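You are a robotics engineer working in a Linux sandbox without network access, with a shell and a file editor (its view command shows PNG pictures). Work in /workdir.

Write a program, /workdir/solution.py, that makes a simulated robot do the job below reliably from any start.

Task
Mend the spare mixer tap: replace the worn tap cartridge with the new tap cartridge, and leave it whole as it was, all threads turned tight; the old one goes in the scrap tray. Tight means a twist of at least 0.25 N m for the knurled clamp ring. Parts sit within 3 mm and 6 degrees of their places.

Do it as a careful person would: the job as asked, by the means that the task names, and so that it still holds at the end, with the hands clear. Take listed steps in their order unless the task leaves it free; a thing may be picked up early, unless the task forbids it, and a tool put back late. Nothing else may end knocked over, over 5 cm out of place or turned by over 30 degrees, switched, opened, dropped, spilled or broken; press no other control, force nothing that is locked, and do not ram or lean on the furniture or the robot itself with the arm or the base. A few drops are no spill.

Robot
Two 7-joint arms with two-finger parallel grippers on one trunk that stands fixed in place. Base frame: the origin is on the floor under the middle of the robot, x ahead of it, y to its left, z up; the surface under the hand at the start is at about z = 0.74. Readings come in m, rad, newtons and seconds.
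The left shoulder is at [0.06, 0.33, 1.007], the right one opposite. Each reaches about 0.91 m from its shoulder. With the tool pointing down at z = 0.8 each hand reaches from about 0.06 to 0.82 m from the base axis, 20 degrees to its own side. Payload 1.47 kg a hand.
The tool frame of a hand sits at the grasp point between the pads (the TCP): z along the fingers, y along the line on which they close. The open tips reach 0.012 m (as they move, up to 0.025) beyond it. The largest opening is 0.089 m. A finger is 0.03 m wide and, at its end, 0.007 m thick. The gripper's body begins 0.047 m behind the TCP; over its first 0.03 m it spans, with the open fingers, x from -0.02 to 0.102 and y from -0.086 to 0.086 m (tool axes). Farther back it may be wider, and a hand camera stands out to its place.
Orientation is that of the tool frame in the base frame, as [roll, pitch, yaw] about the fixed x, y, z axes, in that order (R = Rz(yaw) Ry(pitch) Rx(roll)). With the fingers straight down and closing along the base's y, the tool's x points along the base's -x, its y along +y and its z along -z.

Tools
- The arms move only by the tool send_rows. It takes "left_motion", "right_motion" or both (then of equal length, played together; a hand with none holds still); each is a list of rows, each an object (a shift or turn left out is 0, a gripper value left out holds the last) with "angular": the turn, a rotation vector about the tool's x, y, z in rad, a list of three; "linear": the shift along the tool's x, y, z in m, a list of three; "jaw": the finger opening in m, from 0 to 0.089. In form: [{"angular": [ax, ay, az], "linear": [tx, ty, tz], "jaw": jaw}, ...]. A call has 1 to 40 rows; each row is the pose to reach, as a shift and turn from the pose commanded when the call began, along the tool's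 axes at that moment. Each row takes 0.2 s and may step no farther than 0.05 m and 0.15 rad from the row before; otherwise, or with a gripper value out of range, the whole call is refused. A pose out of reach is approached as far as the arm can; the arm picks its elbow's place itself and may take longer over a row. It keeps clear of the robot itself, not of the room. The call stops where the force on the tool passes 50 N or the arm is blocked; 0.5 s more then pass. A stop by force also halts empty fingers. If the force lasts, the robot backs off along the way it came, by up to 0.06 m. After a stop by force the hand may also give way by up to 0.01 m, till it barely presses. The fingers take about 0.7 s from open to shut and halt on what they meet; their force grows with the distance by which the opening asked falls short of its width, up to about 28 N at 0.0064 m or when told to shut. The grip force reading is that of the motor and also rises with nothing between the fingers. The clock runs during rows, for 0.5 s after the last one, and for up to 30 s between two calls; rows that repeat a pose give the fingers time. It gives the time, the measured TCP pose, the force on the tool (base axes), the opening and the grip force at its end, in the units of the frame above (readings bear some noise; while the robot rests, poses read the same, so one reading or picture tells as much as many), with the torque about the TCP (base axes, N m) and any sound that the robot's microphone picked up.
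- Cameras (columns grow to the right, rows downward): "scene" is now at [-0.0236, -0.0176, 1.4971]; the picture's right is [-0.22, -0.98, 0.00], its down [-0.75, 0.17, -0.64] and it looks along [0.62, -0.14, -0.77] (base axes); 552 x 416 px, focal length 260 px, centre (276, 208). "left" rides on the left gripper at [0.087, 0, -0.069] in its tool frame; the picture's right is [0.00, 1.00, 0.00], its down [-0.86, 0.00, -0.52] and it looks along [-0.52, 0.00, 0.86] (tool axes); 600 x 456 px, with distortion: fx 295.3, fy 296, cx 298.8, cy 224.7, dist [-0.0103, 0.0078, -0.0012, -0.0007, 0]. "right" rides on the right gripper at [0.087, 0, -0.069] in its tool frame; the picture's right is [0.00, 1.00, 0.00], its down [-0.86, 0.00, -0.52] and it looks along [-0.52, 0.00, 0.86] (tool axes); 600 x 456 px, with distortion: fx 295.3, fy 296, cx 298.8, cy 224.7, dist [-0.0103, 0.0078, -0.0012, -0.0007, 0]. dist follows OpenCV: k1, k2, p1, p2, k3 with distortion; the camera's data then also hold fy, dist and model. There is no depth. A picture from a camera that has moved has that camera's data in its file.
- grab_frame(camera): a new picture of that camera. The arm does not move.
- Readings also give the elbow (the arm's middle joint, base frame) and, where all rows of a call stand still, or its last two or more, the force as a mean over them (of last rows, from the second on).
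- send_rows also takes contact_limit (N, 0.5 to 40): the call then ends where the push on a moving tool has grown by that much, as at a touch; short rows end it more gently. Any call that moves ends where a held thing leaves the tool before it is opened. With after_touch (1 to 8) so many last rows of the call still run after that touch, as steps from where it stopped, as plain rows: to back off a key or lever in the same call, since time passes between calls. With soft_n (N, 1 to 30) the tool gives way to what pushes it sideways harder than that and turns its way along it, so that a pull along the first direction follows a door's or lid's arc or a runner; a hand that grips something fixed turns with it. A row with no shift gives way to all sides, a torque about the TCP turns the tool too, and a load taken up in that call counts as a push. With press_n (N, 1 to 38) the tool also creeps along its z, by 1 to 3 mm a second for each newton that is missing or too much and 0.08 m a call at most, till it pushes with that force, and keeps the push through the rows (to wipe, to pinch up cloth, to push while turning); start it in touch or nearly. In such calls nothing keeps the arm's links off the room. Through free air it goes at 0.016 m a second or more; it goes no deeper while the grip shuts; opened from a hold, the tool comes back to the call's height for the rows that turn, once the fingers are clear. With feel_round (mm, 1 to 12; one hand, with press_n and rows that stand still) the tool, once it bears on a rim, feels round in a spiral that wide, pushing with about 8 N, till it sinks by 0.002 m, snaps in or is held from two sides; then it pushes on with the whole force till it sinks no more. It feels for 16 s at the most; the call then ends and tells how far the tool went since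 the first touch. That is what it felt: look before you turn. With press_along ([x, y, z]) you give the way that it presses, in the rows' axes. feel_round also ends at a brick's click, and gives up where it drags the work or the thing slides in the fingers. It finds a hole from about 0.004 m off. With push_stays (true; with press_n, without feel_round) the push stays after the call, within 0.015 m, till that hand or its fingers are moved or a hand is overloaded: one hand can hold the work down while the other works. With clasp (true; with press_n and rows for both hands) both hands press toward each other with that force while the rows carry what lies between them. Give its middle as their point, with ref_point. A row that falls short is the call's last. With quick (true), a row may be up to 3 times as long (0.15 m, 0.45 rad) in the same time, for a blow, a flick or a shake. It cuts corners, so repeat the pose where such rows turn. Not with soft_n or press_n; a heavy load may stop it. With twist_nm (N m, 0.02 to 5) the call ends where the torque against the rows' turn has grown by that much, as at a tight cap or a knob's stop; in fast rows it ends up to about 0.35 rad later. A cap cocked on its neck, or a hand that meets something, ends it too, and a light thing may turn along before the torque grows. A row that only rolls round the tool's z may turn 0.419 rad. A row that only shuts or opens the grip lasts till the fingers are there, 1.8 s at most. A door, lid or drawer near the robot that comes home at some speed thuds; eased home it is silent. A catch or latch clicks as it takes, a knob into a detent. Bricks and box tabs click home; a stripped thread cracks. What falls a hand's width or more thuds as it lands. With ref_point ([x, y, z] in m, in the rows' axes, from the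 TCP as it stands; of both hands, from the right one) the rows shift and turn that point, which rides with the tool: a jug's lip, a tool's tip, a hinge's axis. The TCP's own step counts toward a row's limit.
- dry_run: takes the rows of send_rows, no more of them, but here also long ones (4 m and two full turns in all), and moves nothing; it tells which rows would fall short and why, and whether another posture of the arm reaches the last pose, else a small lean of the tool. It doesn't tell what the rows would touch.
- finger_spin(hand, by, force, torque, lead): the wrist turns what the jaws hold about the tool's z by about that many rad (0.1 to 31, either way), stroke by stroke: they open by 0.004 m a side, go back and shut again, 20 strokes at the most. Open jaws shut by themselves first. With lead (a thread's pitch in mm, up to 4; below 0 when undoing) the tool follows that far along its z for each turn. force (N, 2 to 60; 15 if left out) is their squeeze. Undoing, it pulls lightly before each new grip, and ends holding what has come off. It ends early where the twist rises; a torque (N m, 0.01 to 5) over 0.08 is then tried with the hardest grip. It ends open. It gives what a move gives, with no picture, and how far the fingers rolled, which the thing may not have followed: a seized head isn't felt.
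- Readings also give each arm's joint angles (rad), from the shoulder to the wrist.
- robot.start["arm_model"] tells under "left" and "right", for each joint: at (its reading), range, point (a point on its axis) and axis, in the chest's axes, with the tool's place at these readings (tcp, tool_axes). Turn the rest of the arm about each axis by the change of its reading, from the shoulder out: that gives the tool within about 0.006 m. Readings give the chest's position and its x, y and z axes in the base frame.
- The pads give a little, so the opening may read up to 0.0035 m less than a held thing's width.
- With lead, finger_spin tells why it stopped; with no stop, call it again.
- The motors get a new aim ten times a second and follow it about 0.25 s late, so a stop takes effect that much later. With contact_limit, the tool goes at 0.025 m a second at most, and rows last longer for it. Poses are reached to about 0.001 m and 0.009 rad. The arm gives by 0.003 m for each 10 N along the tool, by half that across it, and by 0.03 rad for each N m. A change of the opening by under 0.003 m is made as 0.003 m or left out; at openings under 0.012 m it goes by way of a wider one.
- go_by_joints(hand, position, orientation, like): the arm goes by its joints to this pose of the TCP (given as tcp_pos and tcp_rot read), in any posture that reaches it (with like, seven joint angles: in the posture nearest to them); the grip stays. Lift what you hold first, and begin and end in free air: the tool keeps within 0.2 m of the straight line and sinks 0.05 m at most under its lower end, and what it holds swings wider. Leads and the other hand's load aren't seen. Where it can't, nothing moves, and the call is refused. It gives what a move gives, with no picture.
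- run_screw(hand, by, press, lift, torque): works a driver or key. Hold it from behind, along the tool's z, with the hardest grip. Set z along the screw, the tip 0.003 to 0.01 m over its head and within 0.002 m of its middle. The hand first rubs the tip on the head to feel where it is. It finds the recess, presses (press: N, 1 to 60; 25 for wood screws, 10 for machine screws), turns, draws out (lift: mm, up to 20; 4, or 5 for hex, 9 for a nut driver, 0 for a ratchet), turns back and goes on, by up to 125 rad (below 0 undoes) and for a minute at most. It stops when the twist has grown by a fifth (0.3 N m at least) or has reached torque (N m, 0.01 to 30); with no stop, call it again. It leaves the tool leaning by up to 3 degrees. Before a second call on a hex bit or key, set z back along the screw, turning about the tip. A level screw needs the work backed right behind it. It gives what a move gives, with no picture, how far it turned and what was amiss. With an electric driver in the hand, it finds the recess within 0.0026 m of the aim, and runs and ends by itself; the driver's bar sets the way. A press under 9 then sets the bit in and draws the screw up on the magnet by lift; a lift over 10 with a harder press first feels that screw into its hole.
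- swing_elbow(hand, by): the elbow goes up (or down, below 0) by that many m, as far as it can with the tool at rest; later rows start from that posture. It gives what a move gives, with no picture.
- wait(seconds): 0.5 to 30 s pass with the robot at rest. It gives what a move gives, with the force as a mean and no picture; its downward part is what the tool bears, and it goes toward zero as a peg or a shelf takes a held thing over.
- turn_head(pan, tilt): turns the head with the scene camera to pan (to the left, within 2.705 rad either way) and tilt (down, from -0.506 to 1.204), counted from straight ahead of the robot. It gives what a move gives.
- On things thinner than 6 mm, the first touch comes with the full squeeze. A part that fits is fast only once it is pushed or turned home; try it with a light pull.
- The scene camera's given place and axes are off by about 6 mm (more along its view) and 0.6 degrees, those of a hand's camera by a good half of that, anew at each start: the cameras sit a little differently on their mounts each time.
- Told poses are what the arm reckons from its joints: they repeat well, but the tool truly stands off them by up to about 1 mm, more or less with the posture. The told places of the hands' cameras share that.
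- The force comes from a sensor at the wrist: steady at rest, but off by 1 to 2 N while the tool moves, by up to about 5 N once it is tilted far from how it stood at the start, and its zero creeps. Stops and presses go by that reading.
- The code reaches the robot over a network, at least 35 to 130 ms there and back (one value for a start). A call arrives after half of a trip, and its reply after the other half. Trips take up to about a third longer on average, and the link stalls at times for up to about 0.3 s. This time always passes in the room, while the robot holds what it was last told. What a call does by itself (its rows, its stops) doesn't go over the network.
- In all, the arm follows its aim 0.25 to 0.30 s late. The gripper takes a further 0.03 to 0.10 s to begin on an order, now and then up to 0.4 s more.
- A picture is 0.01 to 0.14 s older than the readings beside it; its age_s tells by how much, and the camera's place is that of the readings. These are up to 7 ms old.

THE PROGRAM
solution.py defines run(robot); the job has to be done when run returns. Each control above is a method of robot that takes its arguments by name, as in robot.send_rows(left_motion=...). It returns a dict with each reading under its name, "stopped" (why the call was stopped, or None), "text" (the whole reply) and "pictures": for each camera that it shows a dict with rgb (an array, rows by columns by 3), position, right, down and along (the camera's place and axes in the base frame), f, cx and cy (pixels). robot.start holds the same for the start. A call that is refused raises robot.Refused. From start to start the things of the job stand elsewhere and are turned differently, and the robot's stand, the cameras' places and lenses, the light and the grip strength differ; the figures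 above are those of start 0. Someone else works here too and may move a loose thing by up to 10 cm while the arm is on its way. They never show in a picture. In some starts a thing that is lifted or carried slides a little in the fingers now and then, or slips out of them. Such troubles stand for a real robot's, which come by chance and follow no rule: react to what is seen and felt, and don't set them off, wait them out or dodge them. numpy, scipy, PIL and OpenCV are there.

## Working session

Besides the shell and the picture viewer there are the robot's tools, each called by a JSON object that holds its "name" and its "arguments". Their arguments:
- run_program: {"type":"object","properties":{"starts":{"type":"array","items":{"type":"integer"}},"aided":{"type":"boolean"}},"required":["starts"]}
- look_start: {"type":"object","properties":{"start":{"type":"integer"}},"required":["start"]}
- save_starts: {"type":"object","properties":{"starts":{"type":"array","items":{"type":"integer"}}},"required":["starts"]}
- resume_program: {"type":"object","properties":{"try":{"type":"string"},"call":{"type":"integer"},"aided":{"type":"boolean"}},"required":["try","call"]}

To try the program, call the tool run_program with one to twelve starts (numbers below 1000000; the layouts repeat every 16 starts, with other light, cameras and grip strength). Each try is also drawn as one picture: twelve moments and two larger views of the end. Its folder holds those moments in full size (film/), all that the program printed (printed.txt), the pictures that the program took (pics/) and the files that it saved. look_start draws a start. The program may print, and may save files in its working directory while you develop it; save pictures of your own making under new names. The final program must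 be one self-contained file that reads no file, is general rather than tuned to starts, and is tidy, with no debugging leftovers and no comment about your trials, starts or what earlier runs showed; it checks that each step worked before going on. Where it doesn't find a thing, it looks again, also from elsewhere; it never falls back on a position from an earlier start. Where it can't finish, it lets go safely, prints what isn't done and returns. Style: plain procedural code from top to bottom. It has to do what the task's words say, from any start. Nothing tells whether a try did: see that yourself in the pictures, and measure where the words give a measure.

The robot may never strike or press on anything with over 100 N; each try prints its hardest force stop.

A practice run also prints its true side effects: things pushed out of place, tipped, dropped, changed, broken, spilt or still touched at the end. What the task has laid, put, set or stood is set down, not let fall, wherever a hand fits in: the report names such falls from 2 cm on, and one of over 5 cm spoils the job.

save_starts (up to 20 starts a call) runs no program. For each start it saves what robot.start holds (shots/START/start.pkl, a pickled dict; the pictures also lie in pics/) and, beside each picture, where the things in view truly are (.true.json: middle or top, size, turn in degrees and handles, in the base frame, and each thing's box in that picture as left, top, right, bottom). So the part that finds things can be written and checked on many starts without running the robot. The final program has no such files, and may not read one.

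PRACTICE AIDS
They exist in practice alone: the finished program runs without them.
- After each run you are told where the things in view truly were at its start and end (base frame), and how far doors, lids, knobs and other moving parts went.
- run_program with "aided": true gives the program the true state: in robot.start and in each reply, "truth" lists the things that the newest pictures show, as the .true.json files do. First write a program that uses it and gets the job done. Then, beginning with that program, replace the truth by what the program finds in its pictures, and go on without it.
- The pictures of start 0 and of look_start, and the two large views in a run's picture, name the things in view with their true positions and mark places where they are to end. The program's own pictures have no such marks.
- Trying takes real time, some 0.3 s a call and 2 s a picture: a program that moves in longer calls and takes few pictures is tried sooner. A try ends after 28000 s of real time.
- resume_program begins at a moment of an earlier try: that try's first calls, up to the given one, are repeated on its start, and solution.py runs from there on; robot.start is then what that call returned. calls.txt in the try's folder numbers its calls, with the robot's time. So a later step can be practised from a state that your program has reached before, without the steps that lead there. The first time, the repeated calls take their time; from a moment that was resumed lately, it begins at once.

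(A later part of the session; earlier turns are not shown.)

```bash
cd /workdir/dev; cat p3_job.py
```

```text
# ---------------------------------------------------------------- handling

def seat_of(name):
    """The part's pose on the tap; the cartridge's key lies a quarter turn from the spout."""
    tap = job.places["tap"]
    return np.r_[tap[:2], PARTS[name].seat, tap[3] - QUARTER * ("cartridge" in name), 0]


def over_tap(name):
    """The grip on a part that sits on the tap: the jaws close across the spout's line."""
    spout = job.places["tap"][3]
    yaw = spout + np.pi * round((job.hand.side * QUARTER - spout) / np.pi)
    return grasp_for(name, seat_of(name), yaw - seat_of(name)[3])


def clasp(least, most):
    """Shut the jaws on something whose width lies between the two."""
    width, job.hand.least = set_jaws(0), least
    if not least < width < most:
        raise Setback(f"the jaws closed to {width * 1000:.0f} mm")


def lift(name, pose, limit=10):
    """Lift a gripped part from its pose and note how it lies in the jaws, which have drawn it to their middle."""
    grasp, across = here(), measured()[1][:, 1]
    pose = pose - np.r_[across * (across @ (pose[:3] - grasp[:3])), 0, 0]
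    job.places.pop(name, None)
    job.held, job.lost_at = SimpleNamespace(name=name, grasp=grasp, pose=pose), pose
    if move(at_height(grasp, grasp[2] + 0.035), 0.003, contact_limit=limit):
        move(grasp, 0.003, contact_limit=limit)
        release()
        raise Setback("it is caught on something")


def tool_at(target):
    """The tool's pose that brings the held part to the target."""
    return carried(job.held.grasp, job.held.pose, target)


def release():
    job.held = None
    set_jaws(min(float(reading("gripper_width")) + 0.014, 0.089))


def carry_over(target):
    """Lift the held part clear of the tap and bring it over the target."""
    foot = 0.868 if "cartridge" in job.held.name else 0.908
    z = tool_at(at_height(target, foot - extent(job.held.name, target[4])[0][2]))[2]
    rise(z)
    move(within_reach(at_height(tool_at(target), z)))


def set_down(target):
    """Set the held part down at the target below it. An early touch means an obstacle, or that the part hangs low."""
    if touch_down(tool_at(target), 0.06) > 0.02:
        job.free &= np.linalg.norm(VOXELS - target[:3], axis=-1) > 0.03
        job.held.pose[2] -= 0.015
        raise Setback("something was in the way")
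    job.places[job.held.name] = target
    release()
    creep(at_height(here(), here()[2] + 0.03))


def park(turn_over=False):
    """Set the held part down at a free place.

    A handle on its edge is turned to face a grip from the side; in that grip it is tilted to settle on its top.
    """
    held, side, (yaw, roll) = job.held, job.hand.side, job.held.pose[3:]
    if is_on_edge(held.name, held.pose):
        lean = np.sign(np.sin(roll))
        yaw, roll = (2.7 * side + lean * QUARTER, 2.6 * lean) if turn_over else ((side + lean) * QUARTER, roll)
    target = plan_parking(held.name, held.grasp, held.pose, (yaw, roll))
    carry_over(target)
    set_down(target)


def back_out():
    """Draw the open fingers straight back from a hand-over, and leave the middle to the other hand."""
    move(here() - np.r_[0.07 * measured()[1][:, 2], 0, 0])
    withdraw()


def hand_over():
    """Hold an overturned part out to the other hand, which takes it by its top and so can stand it up."""
    giver, held, meeting = job.hand, job.held, np.array([0.40, 0, 1.0])
    taker, half = next(hand for hand in job.hands if hand is not giver), extent(held.name)[1][2] / 2
    in_hand = tool_axes(held.grasp).T
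    axis = in_hand @ axes_of(held.pose)[:, 2]
    way = 1 if axis[0] > 0.7 else -1
    offer = np.r_[meeting, way * giver.side * QUARTER, np.arctan2(way * axis[2], way * axis[0])]
    offer[:3] -= tool_axes(offer) @ (in_hand @ (held.pose[:3] - held.grasp[:3]) + half * axis)
    rise(1.0)
    move(offer * [1, 1, 1, 1, 0])
    move(offer)

    gap = 0.0025 + tip_reach(PARTS[held.name].width)
    take = np.r_[meeting + [0, taker.side * gap, 0], giver.side * QUARTER, -QUARTER]
    widths = widths_for(held.name, held.pose)
    job.hand, job.held = taker, None
    try:
        move(take * [1, 1, 1, 1, 0] + [0, 0.18 * taker.side, 0, 0, 0], jaw=widths[1] + MARGIN)
        move(take + [0, 0.05 * taker.side, 0, 0, 0])
        creep(take, 0.004)
        clasp(*widths)
    except Setback:
        release()
        back_out()
        job.hand, job.held = giver, held
        raise
    job.hand = giver
    release()
    back_out()
    upright = np.r_[meeting - [0, 0, half + gap], take[3] - held.grasp[3] + held.pose[3], 0]
    job.hand, job.held = taker, SimpleNamespace(name=held.name, grasp=np.r_[meeting, take[3], 0], pose=upright)
    move(job.held.grasp)


def drag(name):
    """Slide a part that the jaws cannot grip as it lies with a light press of the finger tips."""
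    tool, way = plan_drag(name)
    move(within_reach(at_height(tool, SAFE)), jaw=0)
    if touch_down(tool) < 0.012:
        send([{"linear": (way @ measured()[1] * share).tolist()} for share in np.linspace(0.05, 1, 20)], press_n=4)
    job.failed_grasps.clear()
    job.lost_at = job.places.pop(name) + np.r_[way, 0, 0]


def pick(name, target):
    """Take a part from the table; one that cannot be taken to the target as it lies is first stood somewhere better."""
    for relays in range(5):
        locate(name)
        for other in [other for other in job.places if job.failed_grasps and other not in (name, "tap")]:
            if np.linalg.norm((job.places[other] - job.places[name])[:2]) < 0.13:
                locate(other)
        hand, grip, purpose = plan_grasp(name, target, relays > 0)
        use(hand)
        if purpose == "drag":
            drag(name)
            continue
        grasp, widths = grasp_for(name, job.places[name], *grip), widths_for(name, job.places[name], grip[3])
        job.failed_grasps.append(grasp)
        move(within_reach(at_height(grasp, SAFE)), jaw=widths[1] + MARGIN)
        creep(within_reach(at_height(grasp, grasp[2] + 0.05)))
        recheck(name)
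        pose = job.places[name]
        grasp = grasp_for(name, pose, *grip)
        creep(at_height(grasp, grasp[2] + 0.035))
        if move(grasp, 0.004, contact_limit=4) and here()[2] > grasp[2] + 0.003:
            raise Setback("something was in the way")
        clasp(*widths)
        job.failed_grasps.clear()
        if "cartridge" in name or pose[4] % np.pi:
            pose[3] = here()[3] - grip[0]
        if purpose == "place":
            free = [0, 1, 3] if name == "handle" else [0, 1]
            return lift(name, refine([look()], SHAPES[name], pose, free, (4, 3, 2, 1.5, 1)))
        lift(name, pose)
        if purpose == "hand over":
            hand_over()
        park(purpose == "turn over")
        job.lost_at = job.places.pop(name)
    raise Setback("no grip takes it to its place")


def feel_top(name, press=0):
    """How much higher than at first the part stands on the tap; well below zero if it is not there."""
    part = PARTS[name]
    use(job.worker)
    tool = at_height(over_tap(name), part.top + tip_reach(part.span))
    rise(0.96)
    move(within_reach(at_height(tool, 0.96)), jaw=part.span)
    set_jaws(part.span)
    touch_down(tool)
    if press:
        move(at_height(tool, here()[2] - 0.02), 0.001, contact_limit=press)
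    if not job.first_felt:
        job.hand.error = here()[2] - tool[2]
    excess = here()[2] - tool[2]
    rise(0.945)
    if abs(excess) < 0.002:
        job.first_felt.setdefault(part.top, excess)
    return excess - job.first_felt.get(part.top, 0)


def unscrew():
    """Undo the gripped clamp ring in long strokes of the wrist, until a light pull lifts it."""
    tool, widths = over_tap("clamp ring"), widths_for("clamp ring", seat_of("clamp ring"))
    job.reply = job.robot.finger_spin(hand=job.hand.name, by=-1, force=60, lead=-1.5)
    turned, middle = 1, middle_yaw(job.hand, tool)
    for _ in range(8):
        set_jaws(widths[1] + MARGIN)
        move(np.r_[tool[:2], tool[2] + min(turned, 19) * 0.0015 / (2 * np.pi), middle - 2.45, 0])
        clasp(*widths)
        turned += 4.9
        move(np.r_[tool[:2], tool[2] + min(turned, 19) * 0.0015 / (2 * np.pi), middle + 2.45, 0])
        if turned > 20:
            if not move(at_height(here(), here()[2] + 0.012), 0.002, contact_limit=8):
                return move(at_height(tool, here()[2]))
    raise Setback("it does not come off its thread")


def lift_off(name, excess):
    """Take a part off the tap. One that stands too high may hang askew: it is taken wide and low, from either side."""
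    grasp, pose, askew = over_tap(name), seat_of(name), excess > 0.006
    if excess > 0.002:
        grasp[2] += excess - 0.005 * askew
        pose[2] += excess - 0.02 * askew
    least, most = (PARTS[name].width - 0.005, 0.078) if askew else widths_for(name, pose)
    if askew and name != "handle" and job.setbacks % 2 == 0:
        grasp[3] = np.pi
        move(at_height(grasp, here()[2]))
    set_jaws(most + MARGIN)
    move(grasp, 0.004, contact_limit=5)
    clasp(least, most)
    if name == "clamp ring" and not askew:
        unscrew()
        pose[2] += here()[2] - grasp[2]
    lift(name, pose, 35 if name == "cover" else 15)


def in_tray():
    tray, worn = job.places["tray"], job.places["worn cartridge"]
    return not worn[4] and np.abs(axes_of(tray).T @ (worn - tray)[:3]).max() < 0.032


def scrap():
    """Stand the held cartridge in the tray, following the tray if it has been moved."""
    for _ in range(3):
        tray = job.places["tray"]
        target = np.r_[tray[:2], TABLE + 0.004, job.held.pose[3], 0]
        carry_over(target)
        score, seen = (spot("tray", [look()], tray, 0.2) or [(0, None)])[0]
        if score < 0.3:
            return park()
        job.places["tray"] = seen
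        if np.linalg.norm(seen[:2] - tray[:2]) < 0.008:
            return set_down(target)
    raise Setback("the tray does not stay in its place")


def tighten():
    """Screw the clamp ring down until the wrist feels the twist."""
    tool = over_tap("clamp ring")
    set_jaws(PARTS["clamp ring"].width + 0.014)
    move(at_height(tool, tool[2] + 0.0045), 0.004, contact_limit=5)
    for twist in TWISTS:
        job.reply = job.robot.finger_spin(hand=job.hand.name, by=26, force=25, lead=1.5, torque=twist)
        if "rose to the torque" in (job.reply["stopped"] or ""):
            return
    raise Setback("it does not get tight")


def insert(name):
    """Lower the held part onto the tap, feeling for the way in if it lands on an edge."""
    seat = seat_of(name)
    carry_over(seat)
    tool = tool_at(at_height(seat, seat[2] + {"clamp ring": 0.0045, "cover": 0.0015}.get(name, 0)))
    move(at_height(tool, here()[2]))
    if touch_down(tool) > 0.003:
        send([{}] * 5, press_n=10, feel_round=3)
        if here()[2] - tool[2] > 0.012:
            raise Setback("it does not go on")
    release()


# ---------------------------------------------------------------- the job

def take_off(name):
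    """Take a part off the tap, if it is still there, and see where it is then."""
    if name not in job.places:
        excess = feel_top(name)
        if excess > -0.003:
            lift_off(name, excess)
            if name == "worn cartridge" and excess < 0.002:
                scrap()
            else:
                park()
    locate(name)


def throw_out():
    """See that the worn cartridge stands in the tray, and put it there if it does not."""
    for _ in range(3):
        locate("worn cartridge")
        locate("tray")
        if in_tray():
            return
        pick("worn cartridge", at_height(job.places["tray"], TABLE + 0.004))
        scrap()
    raise Setback("it does not stay in the tray")


def put_on(name):
    """Put a part on the tap, taking it off first if it sits badly, and feel that it is home."""
    if name not in job.places:
        excess = feel_top(name)
        if excess > (0.0025 if name == "cover" else 0.001):
            lift_off(name, excess)
            park()
        elif excess < -0.003:
            locate(name)
    if name in job.places:
        pick(name, seat_of(name))
        insert(name)
    if name == "clamp ring":
        tighten()
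    excess = feel_top(name, 32 if name == "cover" else 15)
    if not -0.002 < excess < 0.001:
        job.lost_at = here()
        raise Setback(f"it stands {excess * 1000:.1f} mm off its height")


def let_go():
    """After a setback: put down what is still held, and get the hand up."""
    if job.held:
        park()
    elif reading("grip_force") > 5:
        release()
    rise()


def title(step, *arguments):
    return " ".join([step.__name__.replace("_", " "), *arguments])


def persist(step, *arguments):
    """Do a step, trying again after a setback, a refused call or a fit that breaks down; tells whether it is done."""
    for setbacks in range(6):
        job.setbacks = setbacks
        try:
            if setbacks:
                let_go()
            step(*arguments)
            return True
        except (Setback, job.robot.Refused, ValueError, cv2.error) as setback:
            print(f"{title(step, *arguments)}: {setback}")
    return False


def begin(robot):
    chest, chest_axes = np.array(robot.start["chest position"]), np.array(robot.start["chest axes"])
    job.robot, job.reply = robot, robot.start
    job.hands = [SimpleNamespace(name=name, side=side, mount=np.zeros(6), error=0.0,
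                                 shoulder=chest + robot.start["arm_model"][name]["point"][0] @ chest_axes)
                 for name, side in (("left", 1), ("right", -1))]
    job.hand = job.hands[0]  # the hand that moves
    job.worker = None  # the hand that works on the tap
    job.held = None  # the part in the moving hand, and how it lies there
    job.places = {}  # the poses of the tap and of the loose things
    job.lost_at = None  # where to look first for a thing that has no known pose
    job.free = np.zeros(VOXELS.shape[:-1], bool)  # the space that pictures have shown to be empty
    job.first_felt = {}  # how far off its expected height each top was before the tap came apart
    job.failed_grasps = []  # the grips tried in vain on the part that is being picked up


def run(robot):
    begin(robot)
    steps = [(survey,), (measure_tap,), (locate, "tray"), (locate, "new cartridge"),
             (take_off, "handle"), (measure_axis,), (take_off, "cover"), (take_off, "stop ring"),
             (take_off, "clamp ring"), (take_off, "washer"), (take_off, "worn cartridge"), (throw_out,),
             (put_on, "new cartridge"), (put_on, "washer"), (put_on, "clamp ring"), (put_on, "stop ring"),
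             (put_on, "cover"), (put_on, "handle"), (throw_out,)]
    while steps and persist(*steps[0]):
        steps.pop(0)
    persist(let_go)
    persist(withdraw)
    if steps:
        print("Not done:", ", ".join(title(*step) for step in steps))
    else:
        print("The tap is mended.")
```

```bash
cd /workdir/dev; cat p2_motion.py
```

```text
# ---------------------------------------------------------------- moving
# The pose of a tool is [x, y, z, yaw, tilt]: at yaw 0 its camera is on the robot's side, and a tilt raises it.

def tool_axes(tool):
    return Rotation.from_euler("ZY", tool[3:5]).as_matrix() * [-1, 1, -1]


def tool_pose(position, axes):
    return np.r_[position, np.arctan2(-axes[0, 1], axes[1, 1]), np.arctan2(axes[2, 0], -axes[2, 2])]


def at_height(tool, z):
    return np.r_[tool[:2], z, tool[3:]]


def middle_yaw(hand, tool):
    """The yaw at which the wrist is in the middle of its range."""
    return np.arctan2(tool[1] - hand.shoulder[1], tool[0] - hand.shoulder[0]) + hand.side * np.pi


def spare_reach(hand, tool):
    """How much farther from the shoulder the wrist could go."""
    wrist = tool[:3] - 0.247 * tool_axes(tool)[:, 2] - hand.shoulder
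    return 0.645 - np.hypot(wrist[2], np.hypot(wrist[0], wrist[1]) - 0.076)


def ease(hand, tool):
    """Positive if the arm can take the pose: the lesser of its spare reach and its wrist's spare turn."""
    return min(spare_reach(hand, tool), 0.05 * (2.75 - abs(wrap(tool[3] - middle_yaw(hand, tool)))))


def within_reach(tool):
    """The pose, drawn in toward the shoulder as far as need be."""
    tool = np.array(tool)
    while spare_reach(job.hand, tool) < 0.006:
        tool[:2] += 0.002 * (job.hand.shoulder[:2] - tool[:2])
    return tool


def reading(name):
    return np.array(job.reply[f"{job.hand.name}_{name}"])


def measured():
    """The tool's position and axes, without the error in height that its first touch has shown."""
    return reading("tcp_pos") - [0, 0, job.hand.error], Rotation.from_euler("xyz", reading("tcp_rot")).as_matrix()


def here():
    """The measured pose, with the yaw counted on through the wrist's whole range."""
    tool = tool_pose(*measured())
    tool[3] = wrap(tool[3], middle_yaw(job.hand, tool) + job.hand.side * reading("joint angles")[6])
    return tool


def send(rows, **options):
    """Play rows; tells whether they ended at a touch."""
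    job.reply = job.robot.send_rows(**{f"{job.hand.name}_motion": rows}, **options)
    stop = job.reply["stopped"] or ""
    if job.held and reading("gripper_width") < job.hand.least - 0.002:
        job.held, job.lost_at = None, reading("tcp_pos")
        raise Setback("it slipped out of the fingers")
    if "passed its limit" in stop or "blocked" in stop:
        raise Setback("the arm ran into something")
    return "as much as was asked" in stop


def move(goal, step=0.03, jaw=None, **options):
    """Go straight to a pose; tells whether a touch ended the move."""
    goal = np.r_[goal[:3], wrap(goal[3], middle_yaw(job.hand, goal)), goal[4]]
    for _ in range(12):
        start, (position, axes) = here(), measured()
        count = int(max(np.linalg.norm(goal[:3] - start[:3]) / step, np.linalg.norm(goal[3:] - start[3:]) / 0.125)) + 1
        rows = [{"linear": (axes.T @ (tool[:3] - position)).tolist(),
                 "angular": Rotation.from_matrix(axes.T @ tool_axes(tool)).as_rotvec().tolist(),
                 **({} if jaw is None else {"jaw": jaw})} for tool in np.linspace(start, goal, count + 1)[1:25]]
        if send(rows, **options):
            return True
        if count == len(rows) and not job.reply["stopped"]:
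            return False
    raise Setback("the arm cannot get there")


def creep(goal, step=0.005, limit=6):
    """Go to a pose among things, where no touch is expected."""
    if move(goal, step, contact_limit=limit):
        raise Setback("something was in the way")


def touch_down(goal, beyond=0.01):
    """Come down on something that is expected at about this pose; tells how much higher it was met."""
    if not move(at_height(goal, goal[2] + 0.012), 0.005, contact_limit=4):
        move(at_height(goal, goal[2] - beyond), 0.002, contact_limit=3)
    return here()[2] - goal[2]


def rise(z=SAFE):
    if here()[2] < z - 0.002:
        move(within_reach(at_height(here(), z)), 0.015)


def set_jaws(opening):
    send([{"jaw": opening}])
    return float(reading("gripper_width"))


def withdraw():
    rise()
    move(np.array([0.25, 0.36 * job.hand.side, 1.08, 0.3 * job.hand.side, 0]))


def straighten():
    """Bring the hand over the table with the elbow up; on straight moves it drifts until a joint is at its end."""
    rise(1.05)
    with suppress(job.robot.Refused):
        job.reply = job.robot.go_by_joints(hand=job.hand.name, position=[0.42, 0.17 * job.hand.side, 1.08],
                                           orientation=[np.pi, 0, np.pi], like=[0.3, -0.3, 0.1, 1.9, 0, 1.4, -2.7])


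def use(hand):
    """Work with this hand from now on; the other one gets out of its way."""
    if hand is not job.hand:
        withdraw()
        job.hand = hand
        straighten()


# ---------------------------------------------------------------- looking

VOXELS = np.mgrid[0.3:0.9:0.005, -0.5:0.5:0.005, TABLE:TABLE + 0.275:0.01].transpose(3, 1, 2, 0)


def look():
    """Take a picture. Wherever it shows the bare table, the space in front of that is known to be free."""
    picture = job.robot.grab_frame(camera=job.hand.name)["pictures"][job.hand.name]
    view = make_view(picture, job.hand.mount, *measured(), float(reading("gripper_width")))
    bare = cv2.erode(view.colour["table"], np.ones((2, 2)))
    job.free |= np.logical_or.accumulate([sample(bare, project(view, level)) > 0.9 for level in VOXELS])
    return view


def look_at(spot, turn=QUARTER, z=SAFE, back=0.0):
    """Look down at a spot, with the tool turned to the hand's own side and set back toward its camera."""
    yaw, side = job.hand.side * turn, job.hand.side
    x = np.clip(spot[0], 0.32, job.places["tap"][0] + 0.06 if "tap" in job.places else 0.62)
    y = side * np.clip(side * spot[1], -0.2, 0.4)
    rise(min(z, SAFE))
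    if abs(reading("joint angles")[2]) > 0.9:
        straighten()
    move(within_reach(np.array([x - back * np.cos(yaw), y - back * np.sin(yaw), z, yaw, 0])))
    return look()


def survey():
    """Bring both hands over the table, find the tap and choose the hand that is to work on it."""
    for hand in sorted(job.hands, key=lambda hand: abs(job.reply[f"{hand.name}_tcp_pos"][1])):
        job.hand = hand
        straighten()
    views = []
    for hand in job.hands:
        job.hand = hand
        set_jaws(0.089)
        views.append(look())
    rests = [(TABLE, yaw, 0) for yaw in np.radians(np.arange(0, 180, 10))]
    for hand, ahead in ((None, None), *product(job.hands, (0.52, 0.62))):
        if hand:
            job.hand = hand
            views = [look_at([ahead, 0.17 * hand.side], 0.3, 1.05)]
        found = [item for view in views for item in search(view, "tap", rests, [0.6, 0], 0.45, [0, 1, 3])]
        score, pose = max(found, key=lambda item: item[0], default=(0, None))
        if score > 0.25:
            job.places["tap"], job.lost_at = pose, pose[:3] - [0.1, 0, 0]
            job.worker, job.hand = sorted(job.hands, key=lambda hand: -hand.side * pose[1])
            return use(job.worker)
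    raise Setback("the tap is nowhere to be seen")


def calibrate(shape, stands):
    """Fit the tap and the camera's mount to views from several sides; gives the tap's pose and the views."""
    views, fits = [look_at(job.places["tap"], *stand) for stand in stands], []
    for offset in product((0, -0.007, 0.007), repeat=2):
        mount = job.hand.mount.copy()
        for view in views:
            set_mount(view, mount)
        pose = refine(views, shape, job.places["tap"] + [*offset, 0, 0, 0], [0, 1, 3], (6, 5, 4, 3, 2, 1.5, 1), mount)
        fits.append((edge_score(views, shape, pose), pose, mount))
        if fits[-1][0] > 0.47:
            break
    score, pose, mount = max(fits, key=lambda fit: fit[0])
    if score < 0.35:
        raise Setback("the views of the tap do not agree")
    job.hand.mount = mount
    for view in views:
        set_mount(view, mount)
    return pose, views


def measure_tap():
    """Measure the tap, and tell its spout's end from the other by the handle's lever."""
    tap, views = calibrate(SHAPES["tap"], [(turn, SAFE, 0.037) for turn in (0.35, 3 * QUARTER, QUARTER)])
    tap[3] = max((tap[3], tap[3] + np.pi), key=lambda yaw: sum(
        likeness(view, "handle", np.r_[tap[:2], PARTS["handle"].seat, yaw, 0]) for view in views))
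    job.places["tap"] = tap


def measure_axis():
    """With the handle off, measure again on the cover and the stem, from as close as the parts are handled."""
    shape = (SHAPES["tap"] + raised(SHAPES["cover"], PARTS["cover"].seat - TABLE)
             + raised(CARTRIDGE[1:3], PARTS["worn cartridge"].seat - TABLE))
    set_jaws(0.089)
    stands = [(QUARTER, SAFE, 0.037), (QUARTER, 0.91, 0), (3 * QUARTER, 0.91, 0), (3 * QUARTER, SAFE, 0.037)]
    job.places["tap"] = calibrate(shape, stands)[0]


def unknowns(name, roll=0.0):
    """The entries of a resting thing's pose that a picture can tell: a round part on its end shows no yaw."""
    return [0, 1, 3] if name in ("handle", "tray") or "cartridge" in name or roll % np.pi else [0, 1]


def evidence(views, name, pose, ground):
    """How much of the views a pose explains: of two that fit, the one that has more edges wins."""
    return sum((likeness(view, name, pose, ground) - 0.15) * len(outline(view, SHAPES[name], pose)[0])
               for view in views)


def is_possible(name, pose):
    """No thing lies within another one, however much that looks like it."""
    points = placed(filling(BULKS[name], 0.002), pose)
    return all(inside(BULKS[other], (points - place[:3]) @ axes_of(place), 0).mean() < 0.15
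               for other, place in job.places.items() if other != name)


def spot(name, views, centre, radius):
    """Likely poses of a thing within the radius, on the table, the tap's plate or the tray, the best first."""
    grounds = [("table", TABLE, centre, radius)]
    for support, colour, height, size in (("tap", "slate", 0.0227, 0.075), ("tray", "yellow", 0.004, 0.05)):
        place = job.places.get(support)
        if name in PARTS and place is not None and np.linalg.norm(place[:2] - centre[:2]) < radius + size:
            grounds.append((colour, TABLE + height, place, size))
    found = []
    for view, (ground, level, middle, size), roll in product(views, grounds, np.radians(ROLLS[name])):
        if abs(np.sin(roll)) > 0.99 and ground == "slate" and "cartridge" not in name:
            continue
        free, z = unknowns(name, roll), level - extent(name, roll)[0][2]
        yaws = [0] if 3 not in free else range(0, 360, 15) if roll or name == "handle" else range(0, 90, 10)
        rests = [(z, job.places["tap"][3] + np.radians(yaw), roll) for yaw in yaws]
        poses = [pose for _, pose in search(view, name, rests, middle[:2], size, free, ground)
                 if is_possible(name, pose)]
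        found += [(refine(views, SHAPES[name], pose, free), ground) for pose in poses[:3]]
    found.sort(key=lambda item: -evidence(views, name, *item))
    return [(np.median([likeness(view, name, pose, ground) for view in views]), pose) for pose, ground in found]


def leaning(name, views, pose):
    """The pose of a part that leans or lies on another thing, if that fits the views much better."""
    starts = [pose + [0, 0, lift, yaw, 0] for lift in (0, 0.008)
              for yaw in ((0,) if 3 in unknowns(name, pose[4]) else (0, QUARTER))]
    best = max((refine(views, SHAPES[name], start, [0, 1, 2, 3, 4]) for start in starts),
               key=lambda trial: evidence(views, name, trial, None))
    best[4] = wrap(best[4])
    best[3:] += (np.pi, -2 * best[4]) if best[4] < 0 and name != "handle" else 0
    differs = abs(wrap(best[4] - pose[4])) > 0.15 or best[2] > pose[2] + 0.003
    return best if differs and evidence(views, name, best, None) > 1.3 * evidence(views, name, pose, None) else pose


def key_side(views, pose):
    """The standing cartridge's pose, turned to where its narrow white key shows."""
    key = filling(CARTRIDGE[3:], 0.001)
    key, body = key[key[:, 0] > 0.0135][::5], CARTRIDGE[:2] + [drum(8.5, 56, 76)]
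    trials = [np.r_[pose[:3], yaw, 0] for yaw in np.radians(np.arange(0, 360, 5))]
    votes = 0
    for view in views:
        white = np.array([np.mean(in_sight(body, key, axes_of(trial).T @ (view.eye - pose[:3]))
                                  * sample(view.colour["silver"], project(view, placed(key, trial))[None]))
                          for trial in trials])
        votes += np.maximum(white - np.roll(white, 7) - np.roll(white, -7), 0)
    votes = sum(np.roll(votes, shift) * (4 - abs(shift)) for shift in range(-3, 4))
    return refine(views, CARTRIDGE, trials[np.argmax(votes)], [0, 1, 3], (1.5, 1, 1))


def sightings(name, last):
    """Likely poses of a thing, from views all over the table: the clear ones at once, the doubtful ones last."""
    sweep = sorted(product((0.38, 0.52, 0.66), (-0.2, 0, 0.2)), key=lambda xy: np.linalg.norm(xy - last))
    doubtful = []
    for centre, turn in product([last, *sweep], (QUARTER, 3 * QUARTER)):
        view = look_at(centre, turn)
        for radius in (0.02, 0.25):
            found = spot(name, [view], np.array(centre), radius)
            yield from (pose for score, pose in found if score > 0.35)
            doubtful += [item for item in found if item[0] > 0.1]
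    yield from (pose for _, pose in sorted(doubtful, key=lambda item: -item[0]))


def inspect(name, guess):
    """The pose of a thing as seen from three sides, or None if these views do not bear it out."""
    turns = sorted(np.array([1, 2, 3]) * QUARTER, key=lambda turn: abs(job.hand.side * turn - here()[3]))
    views = [look_at(guess, turn) for turn in turns]
    for _, pose in spot(name, views, guess, 0.04)[:1]:
        if name in PARTS:
            pose = leaning(name, views, pose)
        if np.median([likeness(view, name, pose) for view in views]) > 0.27:
            return key_side(views, pose) if name == "new cartridge" and not pose[4] else pose
    return None


def locate(name):
    """Find a loose thing; unless it is just as it was left, and has no key to tell, it is inspected anew."""
    known, tried = job.places.get(name), []
    use(job.worker)
    for guess in sightings(name, (job.lost_at if known is None else known)[:2]):
        if len(tried) < 8 and all(np.linalg.norm(guess[:2] - other[:2]) > 0.03 for other in tried):
            tried.append(guess)
            as_left = known is not None and np.abs(guess - known)[[0, 1, 4]].max() < 0.005
            pose = guess if as_left and name != "new cartridge" else inspect(name, guess)
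            if pose is not None:
                job.places[name] = pose
                return
    raise Setback(f"the {name} is nowhere to be seen")


def recheck(name):
    """From close above, see that the part is still there; the measured camera also tells its place better."""
    view, known = look(), job.places[name]
    found = search(view, name, [known[2:]], known[:2], 0.012, [0, 1], None)
    if not found or found[0][0] < 0.2 or np.linalg.norm(found[0][1][:2] - known[:2]) > 0.012:
        raise Setback("it is no longer where it was")
    if job.hand is job.worker:
        job.places[name] = refine([view], SHAPES[name], found[0][1], unknowns(name, known[4]), (1.5, 1))


# ---------------------------------------------------------------- planning

def obstacles(without):
    """A tree of points in all things but one, and in all space that no picture has shown to be free."""
    known = {name: placed(filling(BULKS[name]), pose) for name, pose in job.places.items()}
    gaps = cKDTree(np.vstack(list(known.values()))[:, :2]).query(VOXELS[0, ..., :2], distance_upper_bound=0.012)[0]
    others = [points for name, points in known.items() if name != without]
    return cKDTree(np.vstack([VOXELS[~job.free & np.isinf(gaps)], *others]), balanced_tree=False)


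def gripper_points(opening):
    """Points of the fingers, the gripper's body and its camera, in the tool's frame."""
    body = [box(-20, 20, -50, 50, -77, -47), box(20, 110, -45, 45, -110, -47), drum(50, -200, -77)]
    return np.vstack([edges_of(finger_blocks(opening), np.ones(3), 0.005)[0], filling(body, 0.02),
                      edges_of(body, np.ones(3), 0.015)[0]])


def room(tree, points, enough):
    """How far the points are from any obstacle, up to enough; of two that touch, the deeper one gets less."""
    gaps = np.minimum(tree.query(points, distance_upper_bound=enough)[0], enough)
    return gaps.min() + gaps.mean() - enough


def widths_for(name, pose, by_lever=False):
    """The least and the greatest width that the jaws may meet on a part."""
    width = PARTS[name].width
    if by_lever:
        return 0.006, 0.019
    return (width - 0.005, 2 * extent(name)[1][1] + 0.008) if pose[4] else (width - 0.003, width + 0.003)


def grasp_for(name, pose, turn, tilt=0.0, shift=0.0, by_lever=False):
    """The tool's pose for gripping a part: turned from its yaw, tilted, and with the part off the pads' middle.

    Of a fallen part the fingers cover only the half at its foot, and leave the rest for the other hand.
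    """
    part, lean = PARTS[name], np.sin(pose[4])
    tips = pose[:3] + [0, 0, part.hold]
    if pose[4] or by_lever:
        along = 0.02 if by_lever else extent(name)[1][2] / 2 - 0.0025 - 0.015 * abs(lean)
        tips = placed(np.array([0.05 * by_lever, -0.01 * lean, along]), pose) - [0, 0, 0.003 * by_lever]
        tips[2] = max(tips[2], pose[2] + extent(name, pose[4])[0][2] + 0.002)
    tool = np.r_[tips[:2], tips[2] + 0.005 * abs(tilt), pose[3] + turn, tilt]
    tool[:3] -= tool_axes(tool) @ [shift - 0.028 * tilt, 0, tip_reach(0.014 if by_lever else part.width)]
    return tool


def carried(grasp, pose, target):
    """Where a tool that grips a part at its pose has to go to bring it to the target."""
    turn = axes_of(target) @ axes_of(pose).T
    return tool_pose(target[:3] + turn @ (grasp[:3] - pose[:3]), turn @ tool_axes(grasp))


def is_on_edge(name, pose):
    return name == "handle" and abs(np.cos(pose[4])) < 0.7


def is_on_rim(name, pose):
    return name in FLAT and abs(np.cos(pose[4])) < 0.25


def grips_for(name, pose):
    """The ways to grip a part, as (turn, tilt, shift, by_lever); the jaws always meet two flat or round sides."""
    turns = np.arange(0, 4, 1 if "cartridge" in name else 1 / 3) * QUARTER
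    if name == "handle":
        turns = [np.copysign(QUARTER, -np.sin(pose[4]))] if is_on_edge(name, pose) else [0, np.pi]
    elif pose[4] % np.pi:
        turns = [-QUARTER, QUARTER]
    holds = [(turn, False) for turn in turns] + [(0, True), (np.pi, True)] * (name == "handle")
    shifts = (0.018, 0.036) if abs(np.cos(pose[4])) < 0.4 and name != "handle" else () if pose[4] else (-0.012, 0.012)
    slants = [(0, 0), (-0.35, 0), (0.35, 0)] + [(0, shift) for shift in shifts]
    return [(turn, tilt, shift * np.copysign(1, -turn), by_lever)
            for (turn, by_lever), (tilt, shift) in product(holds, slants)]


def purpose_of(name, hand, grip, target):
    """What a grip is good for: to "place" the part at the target, to "hand over", to "turn over" or only to "park"."""
    pose, (_, tilt, shift, by_lever) = job.places[name], grip
    if tilt or by_lever or shift and pose[4]:
        return "park"
    if is_on_edge(name, pose):
        return "turn over"
    if name not in FLAT and np.cos(pose[4]) < (-0.98 if name == "handle" else 0.35):
        return "hand over"
    if hand is job.worker and not pose[4] and ease(hand, carried(grasp_for(name, pose, *grip), pose, target)) > 0.003:
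        return "place"
    return "park"


def plan_grasp(name, target, is_relayed):
    """The hand and the grip with most room for a part, and that grip's purpose. Grips that failed come last.

    A part that is hemmed in is to be dragged into the open first, and a flat ring on its rim to be pushed over.
    """
    pose, tree, options = job.places[name], obstacles(name), []
    for hand, grip in product(job.hands, grips_for(name, pose)):
        grasp, purpose = grasp_for(name, pose, *grip), purpose_of(name, hand, grip, target)
        points = gripper_points(widths_for(name, pose, grip[3])[1] + MARGIN) @ tool_axes(grasp).T + grasp[:3]
        merit = min(room(tree, points, 0.01), 2 * ease(hand, grasp))
        if purpose != "park" and merit > 0.002:
            merit += 0.009 if is_relayed else 0.004
        merit += 0.0005 * np.cos(grasp[3] - hand.side * QUARTER) - 0.003 * abs(grip[1]) - 0.15 * abs(grip[2])
        merit -= 0.006 * sum(np.abs(grasp - failed)[[0, 1, 4]].max() < 0.005 and abs(np.sin(grasp[3] - failed[3])) < 0.2
                             for failed in job.failed_grasps)
        options.append((merit, hand, grip, purpose))
    merit, hand, grip, purpose = max(options, key=lambda option: option[0])
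    is_hemmed_in = job.failed_grasps and merit < 0.001 and (pose[4] or "cartridge" not in name)
    return hand, grip, "drag" if is_hemmed_in or is_on_rim(name, pose) else purpose


def plan_drag(name):
    """Where shut finger tips come down on a part, or behind a ring on its rim, and their freest way from there."""
    pose, tree = job.places[name], obstacles(name)
    points, body = (placed(filling(shape, 0.002), pose) for shape in (SHAPES[name], SHAPES[name][:1]))
    top = body[body[:, 2] > body[:, 2].max() - 0.003].mean(0) + [0, 0, tip_reach(0)]
    turns = np.radians(np.arange(0, 360, 15))
    ways = 0.05 * np.c_[np.cos(turns), np.sin(turns), 0 * turns]
    if is_on_rim(name, pose):
        ways = ways[np.abs(ways @ axes_of(pose)[:, 2]) > 0.04]

    def merit(drag):
        tool, way = drag
        fingers = gripper @ tool_axes(tool).T + tool[:3]
        return min(room(tree, np.vstack([fingers, fingers + way]), 0.01), ease(job.hand, tool))

    gripper = gripper_points(0)
    ways = sorted(ways, key=lambda way: -sum(room(tree, points + share * way, 0.02) for share in (0.1, 0.3, 0.6, 1)))
    return max(((np.r_[top - 0.45 * way * is_on_rim(name, pose), turn, 0], way)
                for way, turn in product(ways[:4], turns)), key=merit)


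def plan_parking(name, grasp, pose, attitude):
    """A free place near the tap for a part at this yaw and roll, within easy reach of this and the working hand."""
    tree, tap = obstacles(name), job.places["tap"]
    fingers = gripper_points(float(reading("gripper_width")) + 0.014) @ tool_axes(grasp).T
    outside = edges_of(SHAPES[name], np.ones(3), 0.01)[0]

    def merit(target):
        tool = carried(grasp, pose, target)
        reach = min(ease(job.hand, tool), spare_reach(job.worker, at_height(tool, SAFE) * [1, 1, 1, 1, 0]))
        space = min(room(tree, placed(outside, target), 0.04) / 2, room(tree, fingers + tool[:3], 0.02))
        return min(reach, space) - 0.02 * np.linalg.norm(target[:2] - tap[:2])

    spots = np.mgrid[0.35:tap[0] - 0.05:0.015, tap[1] - 0.24:tap[1] + 0.24:0.015].reshape(2, -1).T
    z = TABLE - extent(name, attitude[1])[0][2]
    return max((np.r_[xy, z, attitude] for xy in spots), key=merit)
```

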